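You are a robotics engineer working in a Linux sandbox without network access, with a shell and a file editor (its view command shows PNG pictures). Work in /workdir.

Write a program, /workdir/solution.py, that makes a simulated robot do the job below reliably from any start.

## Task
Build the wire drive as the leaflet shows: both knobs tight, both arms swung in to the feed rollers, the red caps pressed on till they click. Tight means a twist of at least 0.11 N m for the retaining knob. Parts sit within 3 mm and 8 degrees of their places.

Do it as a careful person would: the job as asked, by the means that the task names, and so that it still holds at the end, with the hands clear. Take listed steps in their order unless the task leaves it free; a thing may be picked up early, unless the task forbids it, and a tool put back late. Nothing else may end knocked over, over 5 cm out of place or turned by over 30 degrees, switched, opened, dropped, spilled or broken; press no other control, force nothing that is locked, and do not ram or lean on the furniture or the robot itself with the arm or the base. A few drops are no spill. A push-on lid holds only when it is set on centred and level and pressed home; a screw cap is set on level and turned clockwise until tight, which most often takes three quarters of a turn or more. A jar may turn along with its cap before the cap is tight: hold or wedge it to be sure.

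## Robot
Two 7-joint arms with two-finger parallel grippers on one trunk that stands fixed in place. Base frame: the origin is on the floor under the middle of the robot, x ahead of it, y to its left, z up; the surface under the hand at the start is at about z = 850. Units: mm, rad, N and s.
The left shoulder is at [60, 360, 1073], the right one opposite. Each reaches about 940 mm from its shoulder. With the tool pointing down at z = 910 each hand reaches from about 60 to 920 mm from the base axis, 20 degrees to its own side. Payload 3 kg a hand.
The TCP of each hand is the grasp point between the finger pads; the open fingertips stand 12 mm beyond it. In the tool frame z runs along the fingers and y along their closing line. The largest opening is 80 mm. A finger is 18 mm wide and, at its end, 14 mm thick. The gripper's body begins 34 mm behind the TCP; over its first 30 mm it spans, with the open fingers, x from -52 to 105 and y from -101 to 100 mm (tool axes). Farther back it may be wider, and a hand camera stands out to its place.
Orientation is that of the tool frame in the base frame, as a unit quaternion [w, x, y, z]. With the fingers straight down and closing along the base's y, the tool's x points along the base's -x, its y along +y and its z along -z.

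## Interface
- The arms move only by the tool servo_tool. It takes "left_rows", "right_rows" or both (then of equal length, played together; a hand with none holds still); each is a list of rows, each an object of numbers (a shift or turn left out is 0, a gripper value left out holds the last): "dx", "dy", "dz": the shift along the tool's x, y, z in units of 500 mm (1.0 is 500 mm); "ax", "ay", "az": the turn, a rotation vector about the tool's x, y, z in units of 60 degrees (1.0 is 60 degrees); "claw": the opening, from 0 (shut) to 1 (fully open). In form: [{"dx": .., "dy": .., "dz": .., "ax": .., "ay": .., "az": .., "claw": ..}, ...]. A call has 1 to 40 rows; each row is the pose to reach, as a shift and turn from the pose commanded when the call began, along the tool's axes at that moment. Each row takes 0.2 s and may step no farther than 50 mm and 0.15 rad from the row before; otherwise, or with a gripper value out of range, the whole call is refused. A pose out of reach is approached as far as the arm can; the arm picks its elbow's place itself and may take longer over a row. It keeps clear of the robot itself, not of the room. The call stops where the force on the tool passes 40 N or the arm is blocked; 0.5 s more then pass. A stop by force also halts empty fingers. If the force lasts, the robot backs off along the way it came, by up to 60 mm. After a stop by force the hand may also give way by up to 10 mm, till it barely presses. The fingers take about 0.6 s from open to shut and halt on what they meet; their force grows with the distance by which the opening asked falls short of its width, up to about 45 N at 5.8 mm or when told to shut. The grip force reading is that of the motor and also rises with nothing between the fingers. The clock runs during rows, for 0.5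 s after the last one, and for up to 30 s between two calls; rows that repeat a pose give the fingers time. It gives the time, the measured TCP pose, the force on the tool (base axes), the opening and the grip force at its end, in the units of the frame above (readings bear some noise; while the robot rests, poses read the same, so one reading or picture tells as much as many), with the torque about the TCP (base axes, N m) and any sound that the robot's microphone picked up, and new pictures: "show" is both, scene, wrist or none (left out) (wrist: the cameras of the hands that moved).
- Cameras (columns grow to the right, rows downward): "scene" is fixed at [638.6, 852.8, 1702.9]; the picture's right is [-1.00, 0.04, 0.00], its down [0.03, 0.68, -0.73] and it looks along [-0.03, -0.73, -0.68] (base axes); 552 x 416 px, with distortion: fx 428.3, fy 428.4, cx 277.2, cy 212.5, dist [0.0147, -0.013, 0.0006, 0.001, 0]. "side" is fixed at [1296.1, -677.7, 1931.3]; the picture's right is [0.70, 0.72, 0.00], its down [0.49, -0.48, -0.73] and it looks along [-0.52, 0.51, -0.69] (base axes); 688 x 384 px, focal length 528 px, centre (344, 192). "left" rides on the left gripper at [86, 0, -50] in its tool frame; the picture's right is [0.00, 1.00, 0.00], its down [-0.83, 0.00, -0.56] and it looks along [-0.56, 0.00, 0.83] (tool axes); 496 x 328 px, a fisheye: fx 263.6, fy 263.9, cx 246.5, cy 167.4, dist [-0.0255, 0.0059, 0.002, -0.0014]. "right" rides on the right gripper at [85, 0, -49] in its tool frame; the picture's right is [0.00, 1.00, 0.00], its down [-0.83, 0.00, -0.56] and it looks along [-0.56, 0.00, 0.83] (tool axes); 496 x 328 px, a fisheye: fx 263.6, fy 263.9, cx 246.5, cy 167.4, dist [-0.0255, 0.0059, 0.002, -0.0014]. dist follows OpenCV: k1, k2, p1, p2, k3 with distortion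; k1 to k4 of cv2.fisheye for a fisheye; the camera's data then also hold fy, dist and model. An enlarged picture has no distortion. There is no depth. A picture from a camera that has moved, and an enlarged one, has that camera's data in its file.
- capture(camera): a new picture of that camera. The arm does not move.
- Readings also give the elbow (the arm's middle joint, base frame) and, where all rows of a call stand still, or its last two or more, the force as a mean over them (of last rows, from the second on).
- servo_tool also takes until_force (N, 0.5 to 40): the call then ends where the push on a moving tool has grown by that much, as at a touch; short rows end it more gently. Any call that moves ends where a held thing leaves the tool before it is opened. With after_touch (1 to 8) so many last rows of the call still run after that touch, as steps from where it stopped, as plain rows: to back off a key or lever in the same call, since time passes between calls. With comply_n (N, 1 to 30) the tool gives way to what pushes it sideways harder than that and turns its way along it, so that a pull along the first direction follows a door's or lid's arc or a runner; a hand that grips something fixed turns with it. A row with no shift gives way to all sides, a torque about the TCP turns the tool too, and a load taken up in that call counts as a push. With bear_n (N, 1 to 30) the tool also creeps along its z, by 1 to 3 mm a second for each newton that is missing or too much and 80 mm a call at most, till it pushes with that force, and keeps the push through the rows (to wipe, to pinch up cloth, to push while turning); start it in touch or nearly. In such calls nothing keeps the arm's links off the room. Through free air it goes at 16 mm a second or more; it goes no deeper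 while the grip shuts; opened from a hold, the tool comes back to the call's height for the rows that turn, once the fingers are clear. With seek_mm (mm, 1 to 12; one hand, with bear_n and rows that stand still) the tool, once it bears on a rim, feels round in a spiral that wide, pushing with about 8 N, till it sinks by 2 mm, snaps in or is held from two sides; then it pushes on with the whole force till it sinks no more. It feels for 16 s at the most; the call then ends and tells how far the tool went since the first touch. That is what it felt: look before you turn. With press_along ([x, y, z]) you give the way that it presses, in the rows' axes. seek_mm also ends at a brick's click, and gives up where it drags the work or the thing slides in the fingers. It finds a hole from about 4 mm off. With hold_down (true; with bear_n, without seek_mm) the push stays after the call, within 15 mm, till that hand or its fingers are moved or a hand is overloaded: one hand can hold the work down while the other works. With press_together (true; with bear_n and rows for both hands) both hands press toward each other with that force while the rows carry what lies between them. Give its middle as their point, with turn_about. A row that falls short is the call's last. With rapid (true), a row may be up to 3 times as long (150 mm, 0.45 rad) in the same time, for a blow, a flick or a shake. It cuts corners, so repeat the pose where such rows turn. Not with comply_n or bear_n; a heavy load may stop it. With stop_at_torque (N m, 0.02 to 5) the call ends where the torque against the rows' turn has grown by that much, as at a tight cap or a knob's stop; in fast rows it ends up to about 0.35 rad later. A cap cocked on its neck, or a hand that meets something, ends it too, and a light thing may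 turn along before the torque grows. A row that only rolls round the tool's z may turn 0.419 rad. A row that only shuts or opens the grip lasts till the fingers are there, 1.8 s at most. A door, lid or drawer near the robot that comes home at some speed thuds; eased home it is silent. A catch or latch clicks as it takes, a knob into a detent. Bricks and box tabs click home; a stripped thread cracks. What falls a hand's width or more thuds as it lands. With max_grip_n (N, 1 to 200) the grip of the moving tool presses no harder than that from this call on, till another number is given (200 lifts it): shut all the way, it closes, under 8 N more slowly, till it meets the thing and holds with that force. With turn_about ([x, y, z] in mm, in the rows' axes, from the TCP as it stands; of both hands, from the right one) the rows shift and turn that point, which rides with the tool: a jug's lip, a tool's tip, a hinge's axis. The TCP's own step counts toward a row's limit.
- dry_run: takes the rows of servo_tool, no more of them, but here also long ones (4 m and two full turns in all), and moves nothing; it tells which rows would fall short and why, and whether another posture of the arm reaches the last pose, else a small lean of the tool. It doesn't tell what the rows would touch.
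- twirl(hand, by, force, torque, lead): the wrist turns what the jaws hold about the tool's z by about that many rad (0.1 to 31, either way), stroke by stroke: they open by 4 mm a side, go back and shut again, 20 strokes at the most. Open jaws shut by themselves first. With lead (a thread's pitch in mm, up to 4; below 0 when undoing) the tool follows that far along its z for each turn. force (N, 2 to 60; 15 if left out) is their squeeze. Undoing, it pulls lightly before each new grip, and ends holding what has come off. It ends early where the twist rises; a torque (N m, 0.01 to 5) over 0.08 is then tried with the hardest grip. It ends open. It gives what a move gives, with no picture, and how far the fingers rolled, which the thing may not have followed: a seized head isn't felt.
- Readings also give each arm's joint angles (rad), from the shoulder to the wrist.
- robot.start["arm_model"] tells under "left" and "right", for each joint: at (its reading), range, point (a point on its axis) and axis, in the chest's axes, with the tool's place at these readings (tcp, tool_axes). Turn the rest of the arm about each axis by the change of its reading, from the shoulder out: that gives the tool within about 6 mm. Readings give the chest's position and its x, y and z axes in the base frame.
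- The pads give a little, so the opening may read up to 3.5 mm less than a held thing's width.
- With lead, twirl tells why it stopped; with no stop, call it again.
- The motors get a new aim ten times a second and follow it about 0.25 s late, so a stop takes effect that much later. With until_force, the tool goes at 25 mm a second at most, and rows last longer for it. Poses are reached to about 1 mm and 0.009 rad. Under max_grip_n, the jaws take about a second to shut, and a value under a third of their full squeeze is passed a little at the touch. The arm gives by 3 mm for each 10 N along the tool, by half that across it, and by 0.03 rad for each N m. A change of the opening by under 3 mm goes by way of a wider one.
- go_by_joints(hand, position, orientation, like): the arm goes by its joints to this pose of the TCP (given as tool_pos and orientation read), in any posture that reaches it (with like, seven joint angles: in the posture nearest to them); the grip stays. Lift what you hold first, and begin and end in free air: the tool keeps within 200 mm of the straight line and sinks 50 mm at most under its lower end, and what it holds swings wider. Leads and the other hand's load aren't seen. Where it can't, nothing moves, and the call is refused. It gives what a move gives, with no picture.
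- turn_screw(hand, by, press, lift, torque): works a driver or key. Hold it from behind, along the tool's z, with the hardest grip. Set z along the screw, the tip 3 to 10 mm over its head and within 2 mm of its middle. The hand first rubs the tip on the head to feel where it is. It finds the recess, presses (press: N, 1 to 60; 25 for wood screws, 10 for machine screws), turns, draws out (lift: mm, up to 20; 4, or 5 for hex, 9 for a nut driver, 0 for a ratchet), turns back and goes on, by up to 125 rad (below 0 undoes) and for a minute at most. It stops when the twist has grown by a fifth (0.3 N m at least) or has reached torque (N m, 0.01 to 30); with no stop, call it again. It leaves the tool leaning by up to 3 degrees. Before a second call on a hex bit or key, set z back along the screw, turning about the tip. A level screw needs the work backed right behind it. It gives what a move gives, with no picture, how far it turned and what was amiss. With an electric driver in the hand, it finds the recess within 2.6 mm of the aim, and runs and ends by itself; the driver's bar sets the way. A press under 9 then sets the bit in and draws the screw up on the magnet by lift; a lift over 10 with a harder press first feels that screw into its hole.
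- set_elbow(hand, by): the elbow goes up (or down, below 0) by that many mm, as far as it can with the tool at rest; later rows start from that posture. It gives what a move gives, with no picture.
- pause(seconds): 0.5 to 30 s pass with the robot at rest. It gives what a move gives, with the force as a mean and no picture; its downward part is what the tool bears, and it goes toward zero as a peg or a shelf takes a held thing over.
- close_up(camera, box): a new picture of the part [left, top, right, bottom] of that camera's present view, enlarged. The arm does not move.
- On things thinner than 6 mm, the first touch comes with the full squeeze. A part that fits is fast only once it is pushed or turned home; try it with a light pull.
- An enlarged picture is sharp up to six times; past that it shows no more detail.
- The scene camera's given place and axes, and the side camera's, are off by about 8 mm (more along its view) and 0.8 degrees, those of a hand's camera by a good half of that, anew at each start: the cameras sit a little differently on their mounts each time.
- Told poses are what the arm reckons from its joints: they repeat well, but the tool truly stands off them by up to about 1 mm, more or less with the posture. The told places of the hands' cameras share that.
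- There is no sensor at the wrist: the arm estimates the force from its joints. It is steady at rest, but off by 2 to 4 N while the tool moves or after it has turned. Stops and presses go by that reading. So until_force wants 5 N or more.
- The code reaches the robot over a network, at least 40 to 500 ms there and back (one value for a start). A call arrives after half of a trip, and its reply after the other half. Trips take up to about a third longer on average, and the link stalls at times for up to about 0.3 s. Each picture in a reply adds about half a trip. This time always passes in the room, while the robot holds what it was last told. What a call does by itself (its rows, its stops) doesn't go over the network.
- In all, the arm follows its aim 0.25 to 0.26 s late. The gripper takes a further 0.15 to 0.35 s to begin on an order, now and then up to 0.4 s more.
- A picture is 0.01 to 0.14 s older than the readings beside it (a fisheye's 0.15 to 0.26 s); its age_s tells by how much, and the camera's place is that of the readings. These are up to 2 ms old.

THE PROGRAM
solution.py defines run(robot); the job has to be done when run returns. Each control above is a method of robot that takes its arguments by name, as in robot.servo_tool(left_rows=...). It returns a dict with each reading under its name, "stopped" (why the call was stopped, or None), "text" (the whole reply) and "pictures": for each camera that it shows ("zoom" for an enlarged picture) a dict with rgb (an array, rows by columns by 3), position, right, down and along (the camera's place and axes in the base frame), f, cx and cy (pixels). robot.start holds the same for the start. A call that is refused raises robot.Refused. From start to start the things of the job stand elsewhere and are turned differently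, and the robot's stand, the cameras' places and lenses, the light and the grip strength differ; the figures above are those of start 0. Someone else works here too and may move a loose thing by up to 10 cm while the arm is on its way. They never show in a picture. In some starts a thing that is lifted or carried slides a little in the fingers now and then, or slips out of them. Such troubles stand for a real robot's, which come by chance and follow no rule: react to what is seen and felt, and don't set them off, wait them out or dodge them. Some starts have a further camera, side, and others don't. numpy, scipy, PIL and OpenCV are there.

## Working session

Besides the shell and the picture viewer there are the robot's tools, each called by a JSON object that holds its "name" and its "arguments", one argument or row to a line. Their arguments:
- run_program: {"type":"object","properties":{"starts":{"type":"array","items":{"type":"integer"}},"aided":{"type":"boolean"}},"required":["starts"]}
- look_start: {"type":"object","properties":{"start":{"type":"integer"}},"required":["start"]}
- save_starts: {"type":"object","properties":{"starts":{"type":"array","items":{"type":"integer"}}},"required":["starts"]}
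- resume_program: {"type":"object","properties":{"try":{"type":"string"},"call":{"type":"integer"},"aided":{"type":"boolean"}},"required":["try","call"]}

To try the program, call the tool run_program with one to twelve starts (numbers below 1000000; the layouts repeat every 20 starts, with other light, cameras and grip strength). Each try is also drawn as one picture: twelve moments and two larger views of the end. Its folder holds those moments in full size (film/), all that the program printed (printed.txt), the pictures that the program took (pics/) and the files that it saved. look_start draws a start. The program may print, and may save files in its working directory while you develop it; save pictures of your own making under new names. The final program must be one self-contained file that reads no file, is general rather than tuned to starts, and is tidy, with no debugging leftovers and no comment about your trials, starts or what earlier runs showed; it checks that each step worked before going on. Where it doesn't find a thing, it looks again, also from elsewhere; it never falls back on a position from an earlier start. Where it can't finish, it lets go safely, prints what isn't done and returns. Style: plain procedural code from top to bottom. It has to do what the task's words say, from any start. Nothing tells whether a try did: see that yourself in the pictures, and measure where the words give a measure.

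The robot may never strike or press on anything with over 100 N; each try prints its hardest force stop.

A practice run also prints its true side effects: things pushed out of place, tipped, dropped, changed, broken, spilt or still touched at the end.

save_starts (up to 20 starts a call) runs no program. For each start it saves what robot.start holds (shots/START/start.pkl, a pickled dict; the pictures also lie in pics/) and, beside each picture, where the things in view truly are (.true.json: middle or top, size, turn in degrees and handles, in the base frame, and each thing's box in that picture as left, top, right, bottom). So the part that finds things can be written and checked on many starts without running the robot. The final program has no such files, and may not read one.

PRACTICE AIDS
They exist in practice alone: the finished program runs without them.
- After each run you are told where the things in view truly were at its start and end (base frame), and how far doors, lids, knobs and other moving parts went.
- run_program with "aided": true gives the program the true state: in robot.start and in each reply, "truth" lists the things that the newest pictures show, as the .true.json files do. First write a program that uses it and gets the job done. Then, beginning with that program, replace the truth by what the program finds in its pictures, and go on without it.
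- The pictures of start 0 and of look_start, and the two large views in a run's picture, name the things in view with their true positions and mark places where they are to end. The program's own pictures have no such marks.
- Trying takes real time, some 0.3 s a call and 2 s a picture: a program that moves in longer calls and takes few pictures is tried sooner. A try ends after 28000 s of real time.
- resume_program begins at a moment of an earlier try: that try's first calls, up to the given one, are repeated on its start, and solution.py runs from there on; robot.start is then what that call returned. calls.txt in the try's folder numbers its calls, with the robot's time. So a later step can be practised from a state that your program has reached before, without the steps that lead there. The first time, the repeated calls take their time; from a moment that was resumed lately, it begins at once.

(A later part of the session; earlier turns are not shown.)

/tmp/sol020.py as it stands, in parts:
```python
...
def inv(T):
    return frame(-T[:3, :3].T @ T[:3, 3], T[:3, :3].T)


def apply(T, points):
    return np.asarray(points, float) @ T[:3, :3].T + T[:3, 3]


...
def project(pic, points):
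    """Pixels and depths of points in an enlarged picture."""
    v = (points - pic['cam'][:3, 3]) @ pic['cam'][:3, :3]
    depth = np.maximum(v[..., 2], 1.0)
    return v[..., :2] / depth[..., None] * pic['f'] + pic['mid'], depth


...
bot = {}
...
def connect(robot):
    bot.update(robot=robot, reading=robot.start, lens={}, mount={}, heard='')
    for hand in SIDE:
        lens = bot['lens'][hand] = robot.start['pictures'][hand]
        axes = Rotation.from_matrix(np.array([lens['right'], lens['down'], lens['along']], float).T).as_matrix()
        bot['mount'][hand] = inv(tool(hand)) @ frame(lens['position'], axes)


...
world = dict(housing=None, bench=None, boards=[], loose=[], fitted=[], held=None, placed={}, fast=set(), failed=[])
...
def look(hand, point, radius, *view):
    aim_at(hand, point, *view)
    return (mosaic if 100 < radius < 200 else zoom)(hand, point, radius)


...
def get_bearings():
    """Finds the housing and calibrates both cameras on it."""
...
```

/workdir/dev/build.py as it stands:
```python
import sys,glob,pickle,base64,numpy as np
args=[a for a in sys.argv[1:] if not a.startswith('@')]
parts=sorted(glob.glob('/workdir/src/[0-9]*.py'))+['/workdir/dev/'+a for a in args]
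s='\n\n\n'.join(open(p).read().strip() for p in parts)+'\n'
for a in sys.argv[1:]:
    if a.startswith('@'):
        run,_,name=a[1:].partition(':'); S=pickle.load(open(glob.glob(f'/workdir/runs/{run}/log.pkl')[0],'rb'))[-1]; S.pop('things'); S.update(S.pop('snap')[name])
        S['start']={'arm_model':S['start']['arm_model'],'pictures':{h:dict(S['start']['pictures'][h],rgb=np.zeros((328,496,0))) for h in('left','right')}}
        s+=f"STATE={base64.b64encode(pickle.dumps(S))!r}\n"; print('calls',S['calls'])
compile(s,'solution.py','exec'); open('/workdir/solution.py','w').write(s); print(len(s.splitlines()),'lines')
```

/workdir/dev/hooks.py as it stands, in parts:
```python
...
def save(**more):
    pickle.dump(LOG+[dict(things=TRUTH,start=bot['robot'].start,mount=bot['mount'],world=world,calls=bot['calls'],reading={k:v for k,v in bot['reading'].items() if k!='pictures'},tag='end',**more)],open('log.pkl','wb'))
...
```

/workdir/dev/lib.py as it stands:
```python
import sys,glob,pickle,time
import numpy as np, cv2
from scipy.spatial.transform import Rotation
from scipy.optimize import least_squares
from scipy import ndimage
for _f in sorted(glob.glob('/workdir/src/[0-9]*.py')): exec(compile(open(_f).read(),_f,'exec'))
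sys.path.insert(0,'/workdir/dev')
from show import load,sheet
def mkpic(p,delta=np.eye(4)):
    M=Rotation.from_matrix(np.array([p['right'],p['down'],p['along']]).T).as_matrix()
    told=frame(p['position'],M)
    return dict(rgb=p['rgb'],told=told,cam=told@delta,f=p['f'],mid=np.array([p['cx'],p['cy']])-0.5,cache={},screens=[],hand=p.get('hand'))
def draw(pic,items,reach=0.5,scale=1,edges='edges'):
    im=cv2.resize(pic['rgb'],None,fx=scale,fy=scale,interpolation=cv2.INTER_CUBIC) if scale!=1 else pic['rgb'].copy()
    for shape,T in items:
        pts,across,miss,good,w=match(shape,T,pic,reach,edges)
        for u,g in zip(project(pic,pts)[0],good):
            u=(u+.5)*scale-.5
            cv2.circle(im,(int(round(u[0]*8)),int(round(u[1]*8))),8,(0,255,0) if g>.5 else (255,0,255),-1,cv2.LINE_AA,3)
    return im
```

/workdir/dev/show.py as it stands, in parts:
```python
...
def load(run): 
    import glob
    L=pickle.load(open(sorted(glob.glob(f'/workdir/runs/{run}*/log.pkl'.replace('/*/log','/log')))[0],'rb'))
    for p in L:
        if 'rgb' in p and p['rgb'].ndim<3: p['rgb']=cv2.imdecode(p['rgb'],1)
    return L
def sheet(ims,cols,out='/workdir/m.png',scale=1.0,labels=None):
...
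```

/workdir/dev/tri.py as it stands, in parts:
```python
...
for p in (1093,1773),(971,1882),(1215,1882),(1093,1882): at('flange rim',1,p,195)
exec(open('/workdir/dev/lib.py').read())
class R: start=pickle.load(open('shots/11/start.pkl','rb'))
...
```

```bash
cd /workdir && cat dev/show.py | head -40; cat src/45_scan.py | head -30; sed -n 95,142p src/20_shapes.py; python3 - <<'E'
import pickle,numpy as np
L=pickle.load(open('/workdir/runs/020_start24/log.pkl','rb')); H=L[-1]['world']['bench']; print(H[:3,3])
for i,p in enumerate(L[:-1]):
    r=p['point']-H[:3,3]
    if r[1]>380: print(i,p['tag'],r.round(),p['radius'],(p['cam'][:3,3]-H[:3,3]).round())
E
```

```text
import pickle,sys,numpy as np,cv2
def load(run): 
    import glob
    L=pickle.load(open(sorted(glob.glob(f'/workdir/runs/{run}*/log.pkl'.replace('/*/log','/log')))[0],'rb'))
    for p in L:
        if 'rgb' in p and p['rgb'].ndim<3: p['rgb']=cv2.imdecode(p['rgb'],1)
    return L
def sheet(ims,cols,out='/workdir/m.png',scale=1.0,labels=None):
    ims=[cv2.resize(i,None,fx=scale,fy=scale,interpolation=cv2.INTER_AREA if scale<1 else cv2.INTER_CUBIC) if scale!=1 else i for i in ims]
    h=max(i.shape[0] for i in ims); w=max(i.shape[1] for i in ims); rows=(len(ims)+cols-1)//cols
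    W=np.zeros((h*rows,w*cols,3),np.uint8)
    for k,i in enumerate(ims):
        if i.ndim==2: i=np.dstack([i]*3)
        y,x=h*(k//cols),w*(k%cols); W[y:y+i.shape[0],x:x+i.shape[1]]=i
        cv2.putText(W,str(labels[k] if labels else k),(x+3,y+14),0,0.45,(255,255,0),1,cv2.LINE_AA)
    cv2.imwrite(out,W[:,:,::-1])
if __name__=='__main__':
    L=load(sys.argv[1]); idx=eval(sys.argv[2]) if sys.argv[2]!='all' else range(len(L))
    sheet([L[i]['rgb'] for i in idx],int(sys.argv[3]),scale=float(sys.argv[4]) if len(sys.argv)>4 else 1,labels=[f"{i} {L[i]['tag']}" for i in idx])
# ---------------------------------------------------------------- searching pictures for shapes

MARGIN = 90


def from_above(pic, middle, half, pitch):
    """The picture as a camera in its place would take it looking straight down, with maps of the nearness of clear
    edges in twelve directions. The maps have a cell every pitch mm at middle's level, the picture four pixels."""
    view = dict(pic, cam=frame(pic['cam'][:3, 3], np.diag([1.0, -1.0, -1.0])), f=4 * (pic['cam'][2, 3] - middle[2]) / pitch,
                mid=np.zeros(2))
    size = int(8 * half / pitch)
    view['mid'] = size / 2 - project(view, np.asarray(middle, float))[0]
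    old, new = (np.array([[p['f'], 0, p['mid'][0]], [0, p['f'], p['mid'][1]], [0, 0, 1]]) @ p['cam'][:3, :3].T for p in (pic, view))
    warp = new @ np.linalg.inv(old), (size, size)
    view['rgb'] = cv2.warpPerspective(pic['rgb'], *warp, borderMode=cv2.BORDER_REPLICATE)
    inside = cv2.warpPerspective(np.ones(pic['rgb'].shape[:2], np.float32), *warp)
    if 'known' in pic:
        view['known'] = cv2.warpPerspective(pic['known'], *warp)
    xx, xy, yy = cv2.split(gradients(view, 1.4))
    maps = []
    for nx, ny in (rz(15 * k)[:2, 0].astype(np.float32) for k in range(12)):
        across = xx * nx * nx + 2 * xy * nx * ny + yy * ny * ny
        by = np.array([round(ny), round(nx)])
        crest = (across >= np.roll(across, by, (0, 1))) & (across >= np.roll(across, -by, (0, 1)))
        clear = np.maximum(4 * across - 3 * (xx + yy), 0) / (across + 1) * crest
        wide = [cv2.dilate(clear, cv2.getStructuringElement(cv2.MORPH_ELLIPSE, (n, n)))[::4, ::4] for n in (5, 9)]
        maps.append((wide[0] + wide[1]) / 2)
    busy = cv2.blur((xx + yy) / (xx + yy + 1), (5, 5))[::4, ::4]
    maps = np.where(inside[::4, ::4] > 0.9, maps + [busy - 0.25, 0.75 - busy], np.float32(0.28))
    if 'known' in pic:
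    return True, inv(T @ frame([0, 0, (z0 + z1) / 2])), np.array([radius, radius, (z1 - z0) / 2])


def box(lo, hi, T=np.eye(4)):
    return False, inv(T @ frame(np.add(lo, hi) / 2)), np.subtract(hi, lo) / 2.0


def moved(solids, T):
    back = inv(T)
    return [(is_round, into @ back, half) for is_round, into, half in solids]


def distance(solids, points):
    """Distance of each point from the nearest solid, below 0 inside it."""
    best = np.full(len(points), 1e3)
    for is_round, into, half in solids:
        p = np.abs(apply(into, points))
        d = np.c_[np.hypot(p[:, 0], p[:, 1]) - half[0], p[:, 2] - half[2]] if is_round else p - half
        best = np.minimum(best, np.linalg.norm(np.maximum(d, 0), axis=1) + np.minimum(d.max(1), 0))
    return best


def lowest(solids, T):
    """The height of the lowest point of solids at a pose, or at each of several."""
    levels = []
    for is_round, into, half in solids:
        row = (T @ inv(into))[..., 2, :]
        wide = np.hypot(row[..., 0], row[..., 1]) * half[0] if is_round else np.abs(row[..., :2]) @ half[:2]
        levels.append(row[..., 3] - np.abs(row[..., 2]) * half[2] - wide)
    return np.min(levels, axis=0)


def hidden_by(solids, points, eye, shrink):
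    """Which points have a solid, made smaller by shrink, between them and the eye."""
    hidden = np.zeros(len(points), bool)
    for is_round, into, half in solids:
        p, half = apply(into, points), half - shrink
        d = apply(into, eye) - p
        d[np.abs(d) < 1e-9] = 1e-9
        near, far = -p / d - half / np.abs(d), -p / d + half / np.abs(d)
        if is_round:
            a, b = d[:, 0] ** 2 + d[:, 1] ** 2, p[:, 0] * d[:, 0] + p[:, 1] * d[:, 1]
            reach = np.sqrt(np.maximum(b * b - a * (p[:, 0] ** 2 + p[:, 1] ** 2 - half[0] ** 2), 0))
            near[:, :2], far[:, :2] = ((-b - reach) / a)[:, None], ((-b + reach) / a)[:, None]
        hidden |= np.maximum(near.max(1), 0) < np.minimum(far.min(1), 1)
    return hidden


[561.88888968  66.66401686 900.08378127]
29 survey [-126.  410.  -34.] 130 [-183.  395.  261.]
30 survey [ 54. 410. -34.] 130 [ -3. 399. 260.]
31 inspect [  9. 390. -19.] 50 [-47. 381. 163.]
32 inspect [  9. 390. -19.] 50 [ -2. 446. 163.]
33 take_hold [  4. 390. -19.] 33.05875130491175 [-64. 439.  76.]
34 measure_held [  3. 390.  25.] 31.121856871914417 [-65. 438.  80.]
77 inspect [-74. 415. -35.] 50 [-129.  400.  147.]
78 inspect [-74. 415. -35.] 50 [-88. 469. 146.]
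79 take_hold [-73. 415. -37.] 30.75609808381047 [-98. 375.  87.]
81 look_around [-74. 433. -34.] 160 [-130.  417.  260.]
82 inspect [-137.  485.  -44.] 50 [-162.  536.  137.]
83 inspect [-137.  485.  -44.] 50 [-161.  535.  138.]
84 inspect [-73. 415. -37.] 50 [-127.  401.  145.]
85 inspect [-73. 415. -37.] 50 [-88. 471. 144.]
87 look_around [-70. 397. -34.] 160 [-129.  385.  262.]
88 inspect [-137.  484.  -44.] 50 [-163.  536.  137.]
89 inspect [-137.  484.  -44.] 50 [-162.  535.  137.]
91 look_around [-130.  467.  -34.] 160 [-185.  444.  261.]
92 inspect [-137.  485.  -44.] 50 [-163.  535.  136.]
93 inspect [-137.  485.  -44.] 50 [-162.  536.  138.]
95 look_around [-131.  467.  -34.] 160 [-186.  444.  261.]
96 inspect [-137.  485.  -43.] 50 [-163.  535.  138.]
97 inspect [-137.  485.  -43.] 50 [-162.  536.  137.]
99 look_around [-130.  467.  -34.] 160 [-187.  443.  261.]
100 inspect [-137.  484.  -44.] 50 [-162.  536.  137.]
101 inspect [-137.  484.  -44.] 50 [-163.  535.  138.]
103 look_around [-130.  467.  -34.] 160 [-185.  444.  260.]
104 inspect [-137.  485.  -44.] 50 [-162.  535.  138.]
105 inspect [-137.  485.  -44.] 50 [-163.  536.  137.]
107 look_around [-130.  467.  -34.] 160 [-184.  444.  260.]
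108 inspect [-137.  485.  -44.] 50 [-163.  536.  137.]
109 inspect [-137.  485.  -44.] 50 [-163.  536.  137.]
111 look_around [-131.  468.  -34.] 160 [-185.  445.  259.]
112 inspect [-137.  485.  -44.] 50 [-163.  536.  137.]
113 inspect [-137.  485.  -44.] 50 [-163.  536.  137.]
115 look_around [-131.  467.  -34.] 160 [-185.  444.  262.]
116 inspect [-137.  485.  -44.] 50 [-162.  536.  137.]
117 inspect [-137.  485.  -44.] 50 [-163.  535.  137.]
119 look_around [-130.  467.  -34.] 160 [-184.  443.  259.]
120 inspect [-137.  484.  -44.] 50 [-162.  536.  136.]
121 inspect [-137.  484.  -44.] 50 [-162.  535.  138.]
123 look_around [-130.  467.  -34.] 160 [-187.  442.  259.]
124 inspect [-137.  485.  -44.] 50 [-162.  536.  136.]
125 inspect [-137.  485.  -44.] 50 [-162.  535.  138.]
127 look_around [-131.  467.  -34.] 160 [-186.  442.  260.]
128 inspect [-137.  485.  -44.] 50 [-164.  536.  137.]
129 inspect [-137.  485.  -44.] 50 [-162.  535.  137.]
131 look_around [-131.  467.  -34.] 160 [-186.  444.  262.]
132 inspect [-137.  485.  -44.] 50 [-163.  537.  137.]
133 inspect [-137.  485.  -44.] 50 [-162.  535.  137.]
135 look_around [-130.  467.  -34.] 160 [-185.  443.  259.]
136 inspect [-137.  485.  -44.] 50 [-163.  536.  137.]
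137 inspect [-137.  485.  -44.] 50 [-163.  535.  137.]
139 look_around [-130.  467.  -34.] 160 [-186.  443.  260.]
140 inspect [-137.  485.  -45.] 50 [-162.  535.  138.]
141 inspect [-137.  485.  -45.] 50 [-163.  537.  136.]
143 look_around [-131.  468.  -34.] 160 [-184.  445.  258.]
144 inspect [-137.  485.  -44.] 50 [-163.  537.  138.]
145 inspect [-137.  485.  -44.] 50 [-162.  535.  137.]
147 look_around [-130.  467.  -34.] 160 [-185.  443.  259.]
148 inspect [-137.  485.  -44.] 50 [-163.  536.  137.]
149 inspect [-137.  485.  -44.] 50 [-162.  535.  137.]
151 look_around [-130.  467.  -34.] 160 [-183.  444.  260.]
152 inspect [-137.  485.  -44.] 50 [-163.  535.  138.]
153 inspect [-137.  485.  -44.] 50 [-163.  536.  137.]
155 look_around [-131.  467.  -34.] 160 [-184.  445.  260.]
156 inspect [-137.  484.  -44.] 50 [-162.  535.  137.]
157 inspect [-137.  484.  -44.] 50 [-163.  536.  137.]
```

```bash
cd /workdir && cat > dev/t_room.py <<'E'
def run(robot):
    connect(robot); get_bearings()
    for hand,pts in ('left',[(-260,560),(-130,560),(0,560),(130,540),(220,400),(220,200),(-280,300),(-280,50)]),('right',[(-260,-560),(-100,-560),(60,-560),(200,-450),(230,-250),(230,-50),(-280,-300)]):
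        for x,y in pts:
            point=apply(world['bench'],[x,y,-50]); bot['tag']=f'{x},{y}'
            try: look(hand,point,230,400,0,10)
            except Trouble as e: print(x,y,e)
    save()
E
python3 dev/build.py hooks.py t_room.py
```

```text
1938 lines
```

{"name": "run_program", "arguments": {
  "starts": [24]
}}

```text
start 24: the program ran to its end; ended at 147 s after 82 calls; force stops 0; side effects: none; picture: runs/025_start24/film.png
truly, at the start (base frame, mm): middle wire guide middle [479.0, -108.0, 865.0], turned -156.0 degrees; inlet wire guide middle [562.0, 461.0, 881.0], turned 148.0 degrees; drive pinion middle [521.0, 265.0, 876.0], turned -162.0 degrees; gear wheel middle [614.0, 297.0, 871.0], turned 169.0 degrees; feed roller middle [594.0, -367.0, 856.0], turned -130.0 degrees; pressure arm middle [645.0, 412.0, 878.0], turned -67.0 degrees; gear wheel middle [489.0, 482.0, 863.0], turned -173.0 degrees; feed roller middle [572.0, -236.0, 872.0], turned 98.0 degrees; pressure arm middle [444.0, -276.0, 875.0], turned -178.0 degrees; retaining knob middle [438.0, -192.0, 862.0], turned 29.0 degrees; pivot cap middle [460.0, 196.0, 858.0], turned 40.0 degrees; retaining knob middle [658.0, -110.0, 859.0], turned -106.0 degrees; pivot cap middle [658.0, -279.0, 874.0], turned 166.0 degrees; wire drive housing middle [575.0, 60.0, 890.0], turned -90.0 degrees; roller board middle [583.0, -245.0, 858.0], turned -89.0 degrees; hollow metal block middle [842.0, -59.0, 906.0], turned -90.0 degrees
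truly, at the end (base frame, mm): middle wire guide middle [479.0, -108.0, 865.0], turned -156.0 degrees; inlet wire guide middle [562.0, 461.0, 881.0], turned 148.0 degrees; drive pinion middle [521.0, 265.0, 876.0], turned -162.0 degrees; gear wheel middle [614.0, 297.0, 871.0], turned 169.0 degrees; feed roller middle [594.0, -367.0, 856.0], turned -130.0 degrees; pressure arm middle [645.0, 412.0, 878.0], turned -67.0 degrees; gear wheel middle [489.0, 482.0, 863.0], turned -173.0 degrees; feed roller middle [572.0, -236.0, 872.0], turned 98.0 degrees; pressure arm middle [444.0, -276.0, 875.0], turned -178.0 degrees; retaining knob middle [438.0, -192.0, 862.0], turned 29.0 degrees; pivot cap middle [460.0, 196.0, 858.0], turned 40.0 degrees; retaining knob middle [658.0, -110.0, 859.0], turned -106.0 degrees; pivot cap middle [658.0, -279.0, 874.0], turned 166.0 degrees; gear board middle [608.0, 368.0, 858.0], turned -87.0 degrees; emergency stop knob middle [340.0, 683.0, 932.0], slid to 0.0 (shut 0.0, open 7.0)
truly, parts that move: emergency stop knob slides from 0 (shut) to 7 (open) mm: 0 at the start, 0 to 0 on the way, 0 at the end; axis far button slides from 0 (shut) to 4 (open) mm: -0 at the start, -0 to -0 on the way, -0 at the end; axis home button slides from 0 (shut) to 4 (open) mm: -0 at the start, -0 to -0 on the way, -0 at the end; axis carriage slides from 0 (shut) to 1300 (open) mm: 0 at the start, 0 to 0 on the way, 0 at the end
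```

```bash
cd /workdir && cat runs/025_start24/printed.txt; cat > dev/room.py <<'E'
exec(open('/workdir/dev/lib.py').read())
L=load('025_start24'); H=L[-1]['world']['bench']
P=[p for p in L[:-1] if ',' in p['tag']]
def rect(p,z,half=230,s=1.3):
    c=apply(inv(H),p['point']); xs=np.arange(half,-half,-1/s); ys=np.arange(half,-half,-1/s)
    X,Y=np.meshgrid(c[0]+xs,c[1]+ys,indexing='ij'); pts=apply(H,np.c_[X.ravel(),Y.ravel(),np.full(X.size,z)])
    u=project(p,pts)[0].reshape(*X.shape,2).astype(np.float32); im=cv2.remap(p['rgb'],u[...,0],u[...,1],cv2.INTER_CUBIC)
    im=(255*(im/255.)**0.6).astype(np.uint8)
    for g in range(-900,900,50):
        r=int((c[0]+half-g)*s); k=int((c[1]+half-g)*s)
        if 0<r<im.shape[0]: im[r,::4]=(0,255,255); cv2.putText(im,str(g),(2,r),0,0.4,(255,0,0),1)
        if 0<k<im.shape[1]: im[::4,k]=(0,255,255); cv2.putText(im,str(g),(k,im.shape[0]-4),0,0.4,(255,0,0),1)
    return im
if __name__=='__main__':
    idx=eval(sys.argv[1]); z=float(sys.argv[2])
    for i in idx: print(i,P[i]['tag'],apply(inv(H),P[i]['cam'][:3,3]).round())
    sheet([rect(P[i],z) for i in idx],2,labels=[f"{i} {P[i]['tag']}" for i in idx])
E
python3 dev/room.py '[0,1,2,3]' -50
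```

```text
0 -260,560 [-352.  463.  327.]
1 -130,560 [-239.  484.  327.]
2 0,560 [-119.  500.  328.]
3 130,540 [  5. 494. 327.]
```

View /workdir/m.png

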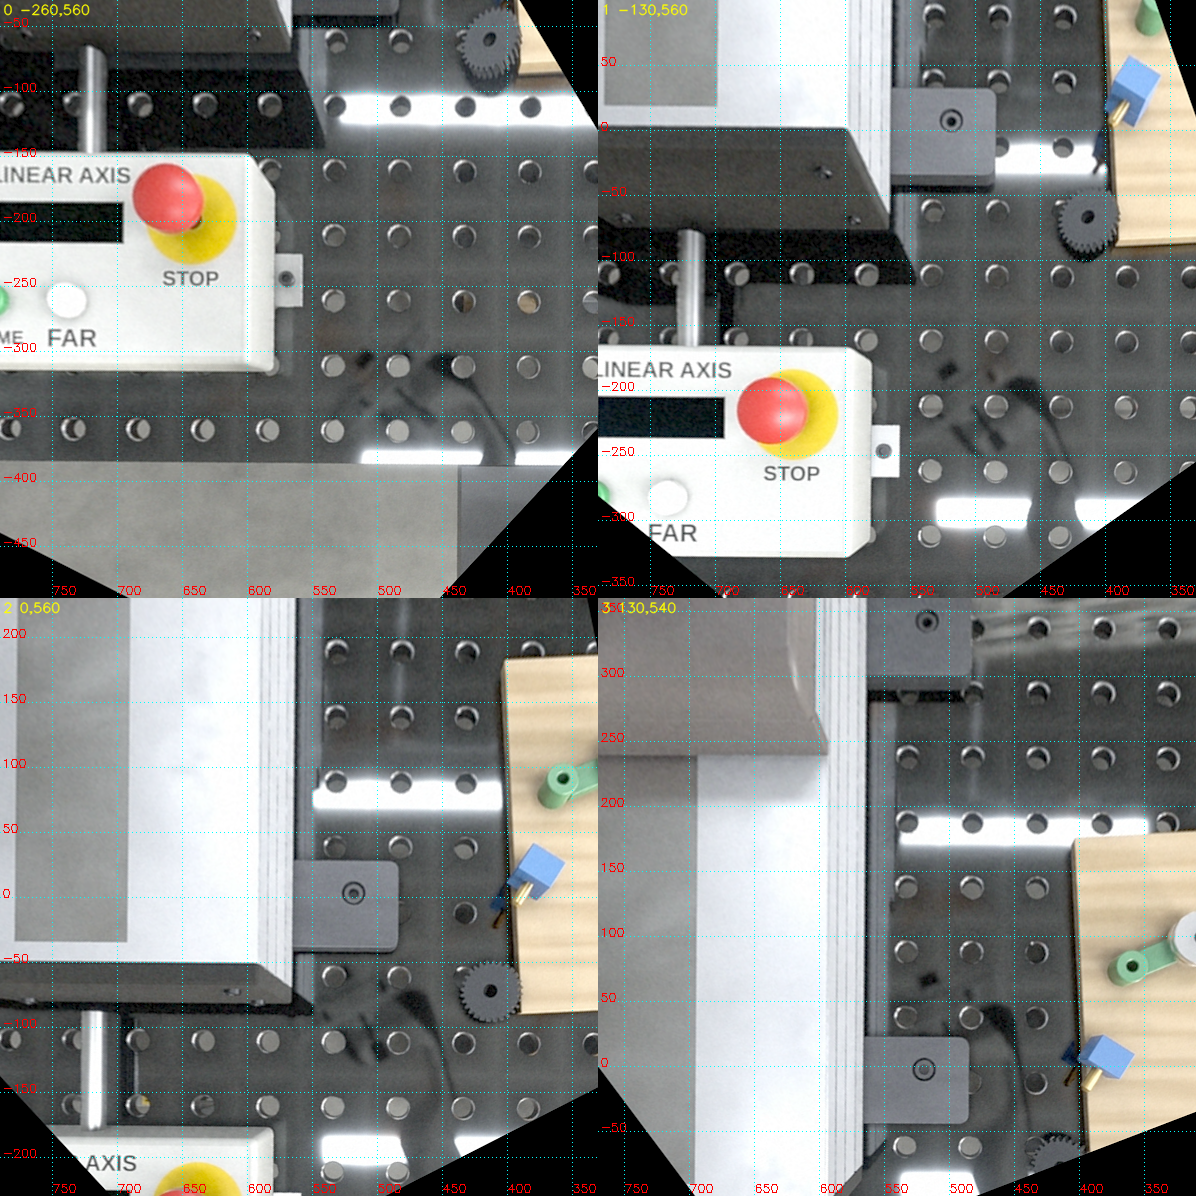

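```bash
cd /workdir && python3 dev/room.py '[9,10,11,12,13,5]' -50 && python3 -c "
import cv2; i=cv2.imread('/workdir/m.png'); cv2.imwrite('/workdir/m.png',cv2.resize(i,None,fx=.85,fy=.85,interpolation=cv2.INTER_AREA))"
```

```text
9 -100,-560 [-226. -520.  328.]
10 60,-560 [ -69. -531.  327.]
11 200,-450 [  68. -447.  328.]
12 230,-250 [ 102. -282.  327.]
13 230,-50 [  30. -155.  281.]
5 220,200 [ 87. 219. 328.]
```

View /workdir/m.png

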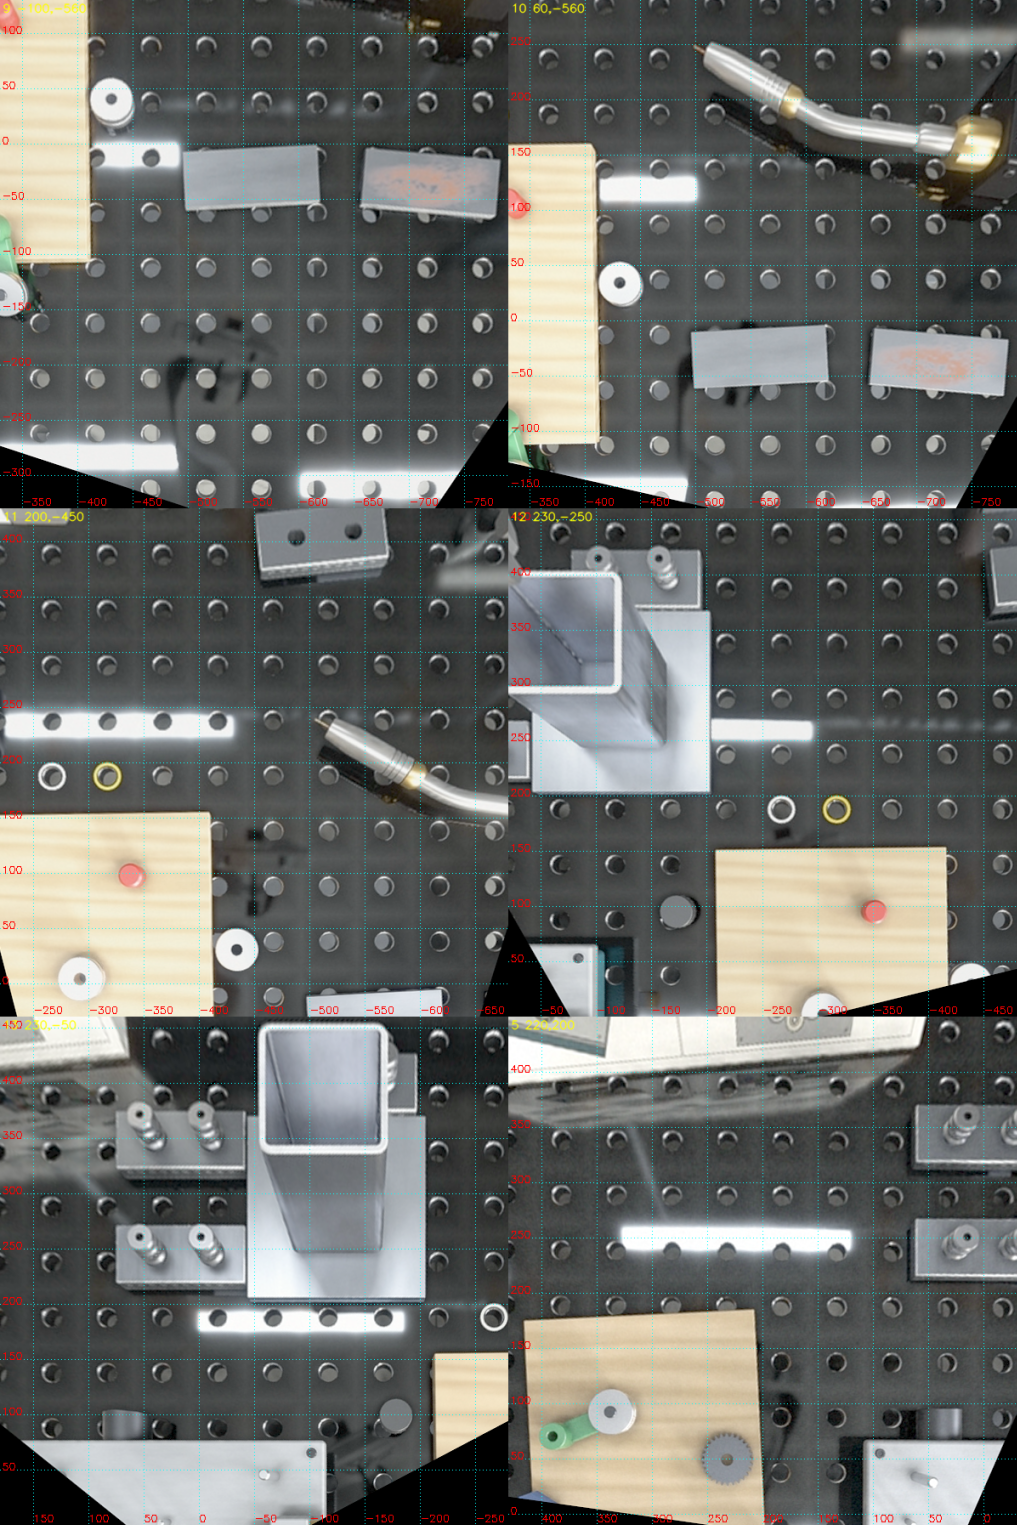

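```bash
cd /workdir && head -12 runs/020_start27/trace.txt; sed -n 18,27p runs/020_start27/calls.txt; grep -h "play 5 " runs/02[0]_start*/trace.txt | cut -c1-150; sed -n '/== second gear/,+22p' runs/020_start24/trace.txt | cut -c1-220
```

```text
[   3     5s]    find_housing: [613.   17.4 899.8] tilt 0 yaw 0  #0
[  23    44s]       play 5 -> [564.3  91.8 912.4] aim z 904.9 F [ 0.  -0.2  0.7] part  | the force on the tool passed its limit at 40 N (the readings
[  24    46s]    calibrate: left [611.88  16.87 900.  ] yaw -0.06 cpu 6s #1..8
[  48   106s]       play 5 -> [564.2 -57.1 913.1] aim z 905.6 F [ 3.  -1.9 -2. ] part  | force as was asked; the commanded pose now lies on the row's
[  49   108s]    calibrate: right [611.95  17.86 900.7 ] yaw 0.12 cpu 6s #9..16
[ 114   162s]    survey: 2 boards; arm [ 101 -324  -23] t0 m180; arm [ 93 286 -25] t2 m169; inlet guide [-165  414  -37] t90 m113; middle guide [ -34 -325  -20] t1 m73; pinion [ 46 167 -46] t1 m175; gear [-83 269 -30] t0 m181; gear [ 68 397 -35] t33 m175; roller [ -86 -276  -29] t2 m75; roller [ -99 -347  -32] t45 m53; knob [ 108 -188  -38] t2 m54; knob [  31 -316  -18] t15 m72; cap [-101  168  -41] t178 m74; cap [  68 -396  -27] t0 m61 cpu 42s #17..30
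[ 114   162s] == inlet guide
[ 121   203s]    inspect: [461.8 429.5 860.7] tilt 90 yaw 101 share 0.75 moved 2.6  #31..32
[ 121   203s]    plan_pick: left lean 12 yaw -10 width 26 open 40 inhand tilt 78 
[ 130   221s]    take_hold: gap 25.5 share 0.63 P [-21.6   0.   10. ] axis [ 0.98  0.   -0.21]  #33
[ 132   223s]    measure_held: share 0.85 P [-22.94  -0.23  10.91] axis [ 0.98 -0.   -0.21]  #34
[ 132   223s]    plan_drop: at [-10. 338.  -5.] lean 57 part tilt 21 
18 31.4 s servo_tool
19 31.6 s close_up
20 38.3 s servo_tool
21 39.4 s servo_tool
22 41.5 s servo_tool
23 43.6 s servo_tool
24 45.7 s servo_tool
25 50.5 s servo_tool
26 55.0 s servo_tool
27 59.7 s servo_tool
[  23    41s]       play 5 -> [514.1 142.  912.3] aim z 903.9 F [ 1.1 -0.8  0.1] part  | force as was asked; the commanded pose now lies on the row's
[  48    99s]       play 5 -> [514.2  -8.7 912.5] aim z 904.5 F [-0.8  0.2 -1.2] part  | force as was asked; the commanded pose now lies on the row's
[  23    40s]       play 5 -> [614.8  92.4 912.4] aim z 905.3 F [1.2 0.9 0.7] part  | force as was asked; the commanded pose now lies on the row's
[  48    98s]       play 5 -> [613.9 -57.8 912.4] aim z 903.4 F [ 0.4 -0.6 -1.1] part  | force as was asked; the commanded pose now lies on the row's
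[  23    44s]       play 5 -> [564.3  91.8 912.4] aim z 904.9 F [ 0.  -0.2  0.7] part  | the force on the tool passed its limit at 40 N (the readings
[  48   106s]       play 5 -> [564.2 -57.1 913.1] aim z 905.6 F [ 3.  -1.9 -2. ] part  | force as was asked; the commanded pose now lies on the row's
[  23    42s]       play 5 -> [614.  140.9 912.1] aim z 904.1 F [-0.5 -3.4  1.1] part  | force as was asked; the commanded pose now lies on the row's
[  48   101s]       play 5 -> [614.3  -8.9 912.4] aim z 904.9 F [-0.1  0.8  0.1] part  | force as was asked; the commanded pose now lies on the row's
[  23    45s]       play 5 -> [613.9  42.6 912.3] aim z 904.2 F [-0.2  0.5  1.2] part  | force as was asked; the commanded pose now lies on the row's
[  48   108s]       play 5 -> [ 614.4 -108.   912.5] aim z 904.1 F [0.6 0.1 0.4] part  | force as was asked; the commanded pose now lies on the row's
[  23    40s]       play 5 -> [615.7  42.3 912.5] aim z 904.8 F [-1.3 -1.1  0.9] part  | force as was asked; the commanded pose now lies on the row's
[  48    98s]       play 5 -> [ 613.2 -107.7  912.4] aim z 904.0 F [-0.3  0.4 -0.2] part  | force as was asked; the commanded pose now lies on the row
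[  23    42s]       play 5 -> [564.4  92.7 912. ] aim z 904.0 F [0.8 1.1 2. ] part  | force as was asked; the commanded pose now lies on the row's
[  48   102s]       play 5 -> [563.9 -57.6 912.5] aim z 904.4 F [-0.6  2.   0.1] part  | force as was asked; the commanded pose now lies on the row's
[  23    45s]       play 5 -> [614.9  -7.6 912.3] aim z 904.4 F [-0.1  0.3  1.3] part  | force as was asked; the commanded pose now lies on the row's
[  48   110s]       play 5 -> [ 614.5 -158.1  912.3] aim z 905.0 F [-0.1  0.2 -0.3] part  | force as was asked; the commanded pose now lies on the row
[  23    41s]       play 5 -> [563.2 141.6 911.6] aim z 903.5 F [-0.3 -0.6  0.9] part  | force as was asked; the commanded pose now lies on the row's
[  48    99s]       play 5 -> [563.6  -7.8 912.8] aim z 904.8 F [ 1.2 -0.4 -0.3] part  | force as was asked; the commanded pose now lies on the row's
[ 278   426s] == second gear
[ 286   438s]    inspect: [488.8 479.8 858.2] tilt 23 yaw 7 share 0.57 moved 2.1  #77..78
[ 286   438s]    plan_pick: left lean 23 yaw 76 width 41 open 55 inhand tilt 0 
[ 290   448s]    take_hold TROUBLE: the gear is no longer where it was pics 79..79
[ 294   456s]    find_housing: [561.8  66.4 897.5] tilt 0 yaw -0  #80
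[ 299   460s]    look_around: arm [-121 -342  -30] t19 m154; roller [  32 -434  -39] t7 m115; roller [  10 -303  -28] t6 m116; knob [  95 -177  -38] t2 m81; knob [-125 -260  -35] t42 m48; cap [  96 -346  -27] t0 m74; cap
[ 299   460s]    recover:   #80..81
[ 304   469s]    inspect: [424.8 551.3 850. ] tilt 0 yaw 11 share 0.76 moved 1.3  #82..83
[ 304   469s]    plan_pick: None 
[ 312   483s]    inspect: None  #84..85
[ 312   483s]    make_room: False  #84..85
[ 312   483s]    take_hold TROUBLE: there is no way to grip the gear pics 86..85
[ 315   490s]    find_housing: [562.   66.1 897.6] tilt 0 yaw -0  #86
[ 320   493s]    look_around: arm [-121 -342  -30] t19 m154; roller [  32 -434  -39] t7 m115; roller [  10 -303  -28] t6 m116; knob [  95 -177  -38] t2 m81; knob [-125 -260  -35] t42 m48; cap [  96 -346  -27] t0 m74; cap
[ 320   493s]    recover:  cpu 4s #86..87
[ 325   503s]    inspect: [425.  551.2 850. ] tilt 0 yaw 11 share 0.76 moved 0.9  #88..89
[ 325   503s]    plan_pick: None 
[ 325   503s]    make_room: False 
[ 325   503s]    take_hold TROUBLE: there is no way to grip the gear pics 90..89
[ 328   511s]    find_housing: [561.4  66.3 897.7] tilt 0 yaw -0  #90
[ 333   515s]    look_around: arm [-121 -342  -30] t19 m154; roller [  32 -434  -39] t7 m115; roller [  10 -303  -28] t6 m116; knob [  95 -177  -38] t2 m81; knob [-125 -260  -35] t42 m48; cap [  96 -346  -27] t0 m74; cap
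[ 333   515s]    recover:   #90..91
[ 338   525s]    inspect: [425.  551.3 850. ] tilt 0 yaw 11 share 0.76 moved 1.0  #92..93
```

```bash
cd /workdir && printf 'def run(robot):\n    print("\\n".join(l for l in robot.start["text"].splitlines() if "right" not in l and "chest" not in l))\n' > solution.py
```

```text
(no output)
```

{"name": "resume_program", "arguments": {
  "try": "020_start27",
  "call": 23
}}

```text
start 27: the program ran to its end; ended at 44 s after 0 calls; force stops 1, the hardest at 40 N; side effects: none; picture: runs/026_start27/film.png
truly, at the start (base frame, mm): middle wire guide middle [577.0, -308.0, 881.0], turned 34.0 degrees; inlet wire guide middle [447.0, 432.0, 869.0], turned -135.0 degrees; drive pinion middle [659.0, 185.0, 860.0], turned -29.0 degrees; gear wheel middle [679.0, 415.0, 865.0], turned -57.0 degrees; feed roller middle [525.0, -260.0, 872.0], turned -77.0 degrees; pressure arm middle [706.0, 303.0, 878.0], turned 169.0 degrees; gear wheel middle [529.0, 288.0, 871.0], turned 128.0 degrees; feed roller middle [512.0, -330.0, 867.0], turned 126.0 degrees; pressure arm middle [713.0, -309.0, 878.0], turned 133.0 degrees; retaining knob middle [720.0, -171.0, 859.0], turned 158.0 degrees; pivot cap middle [511.0, 186.0, 858.0], turned 112.0 degrees; retaining knob middle [642.0, -299.0, 875.0], turned 80.0 degrees; pivot cap middle [678.0, -379.0, 874.0], turned -133.0 degrees; roller board middle [650.0, -321.0, 858.0], turned -91.0 degrees; gear board middle [615.0, 309.0, 858.0], turned -94.0 degrees; wire drive housing middle [625.0, 10.0, 890.0], turned -90.0 degrees
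truly, at the end (base frame, mm): middle wire guide middle [577.0, -308.0, 881.0], turned 34.0 degrees; inlet wire guide middle [447.0, 432.0, 869.0], turned -135.0 degrees; drive pinion middle [659.0, 185.0, 860.0], turned -29.0 degrees; gear wheel middle [679.0, 415.0, 865.0], turned -57.0 degrees; feed roller middle [525.0, -260.0, 872.0], turned -77.0 degrees; pressure arm middle [706.0, 303.0, 878.0], turned 169.0 degrees; gear wheel middle [529.0, 288.0, 871.0], turned 128.0 degrees; feed roller middle [512.0, -330.0, 867.0], turned 126.0 degrees; pressure arm middle [713.0, -309.0, 878.0], turned 133.0 degrees; retaining knob middle [720.0, -171.0, 859.0], turned 158.0 degrees; pivot cap middle [511.0, 186.0, 858.0], turned 112.0 degrees; retaining knob middle [642.0, -299.0, 875.0], turned 80.0 degrees; pivot cap middle [678.0, -379.0, 874.0], turned -133.0 degrees; wire drive housing middle [625.0, 10.0, 890.0], turned -90.0 degrees; gear board middle [615.0, 309.0, 858.0], turned -94.0 degrees; knurled fixture pin middle [850.0, 50.0, 859.0], turned -90.0 degrees
time_s: 43.6
left_tool_pos: [564.2, 92.0, 912.6]
left_orientation: [0.0, 0.874, 0.486, 0.001]
left_contact_force: [0.0, -0.2, 0.7]
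left_moment: [-0.05, -0.01, 0.01]
left_finger_gap: 13.9
left_gripper_force: 0.2
left_joint angles: [0.098, 0.307, 0.398, 2.135, -0.178, 0.73, -1.515]
left_elbow: [223.9, 311.9, 1351.0]
left joints allow a turn about the tool's z of: [2.618, -3.84]
stops so far: 1, the hardest at 40 N
stopped in row 7 (left hand): the force on the tool passed its limit at 40 N (the readings are from after the stop); the commanded pose is now the measured one
```

{"name": "resume_program", "arguments": {
  "try": "020_start27",
  "call": 22
}}

```text
start 27: the program ran to its end; ended at 42 s after 0 calls; force stops 0; side effects: none; picture: runs/027_start27/film.png
truly, at the start (base frame, mm): middle wire guide middle [577.0, -308.0, 881.0], turned 34.0 degrees; inlet wire guide middle [447.0, 432.0, 869.0], turned -135.0 degrees; drive pinion middle [659.0, 185.0, 860.0], turned -29.0 degrees; gear wheel middle [679.0, 415.0, 865.0], turned -57.0 degrees; feed roller middle [525.0, -260.0, 872.0], turned -77.0 degrees; pressure arm middle [706.0, 303.0, 878.0], turned 169.0 degrees; gear wheel middle [529.0, 288.0, 871.0], turned 128.0 degrees; feed roller middle [512.0, -330.0, 867.0], turned 126.0 degrees; pressure arm middle [713.0, -309.0, 878.0], turned 133.0 degrees; retaining knob middle [720.0, -171.0, 859.0], turned 158.0 degrees; pivot cap middle [511.0, 186.0, 858.0], turned 112.0 degrees; retaining knob middle [642.0, -299.0, 875.0], turned 80.0 degrees; pivot cap middle [678.0, -379.0, 874.0], turned -133.0 degrees; roller board middle [650.0, -321.0, 858.0], turned -91.0 degrees; gear board middle [615.0, 309.0, 858.0], turned -94.0 degrees; wire drive housing middle [625.0, 10.0, 890.0], turned -90.0 degrees
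truly, at the end (base frame, mm): middle wire guide middle [577.0, -308.0, 881.0], turned 34.0 degrees; inlet wire guide middle [447.0, 432.0, 869.0], turned -135.0 degrees; drive pinion middle [659.0, 185.0, 860.0], turned -29.0 degrees; gear wheel middle [679.0, 415.0, 865.0], turned -57.0 degrees; feed roller middle [525.0, -260.0, 872.0], turned -77.0 degrees; pressure arm middle [706.0, 303.0, 878.0], turned 169.0 degrees; gear wheel middle [529.0, 288.0, 871.0], turned 128.0 degrees; feed roller middle [512.0, -330.0, 867.0], turned 126.0 degrees; pressure arm middle [713.0, -309.0, 878.0], turned 133.0 degrees; retaining knob middle [720.0, -171.0, 859.0], turned 158.0 degrees; pivot cap middle [511.0, 186.0, 858.0], turned 112.0 degrees; retaining knob middle [642.0, -299.0, 875.0], turned 80.0 degrees; pivot cap middle [678.0, -379.0, 874.0], turned -133.0 degrees; wire drive housing middle [625.0, 10.0, 890.0], turned -90.0 degrees; gear board middle [615.0, 309.0, 858.0], turned -94.0 degrees; knurled fixture pin middle [850.0, 50.0, 859.0], turned -90.0 degrees
time_s: 41.5
left_tool_pos: [564.3, 92.5, 920.5]
left_orientation: [0.0, 0.874, 0.486, 0.001]
left_contact_force: [2.8, -0.5, -1.1]
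left_moment: [0.02, 0.03, 0.04]
left_finger_gap: 0.0
left_gripper_force: 17.6
left_joint angles: [0.093, 0.291, 0.401, 2.133, -0.168, 0.747, -1.524]
left_elbow: [219.9, 312.9, 1354.0]
left joints allow a turn about the tool's z of: [2.618, -3.84]
```

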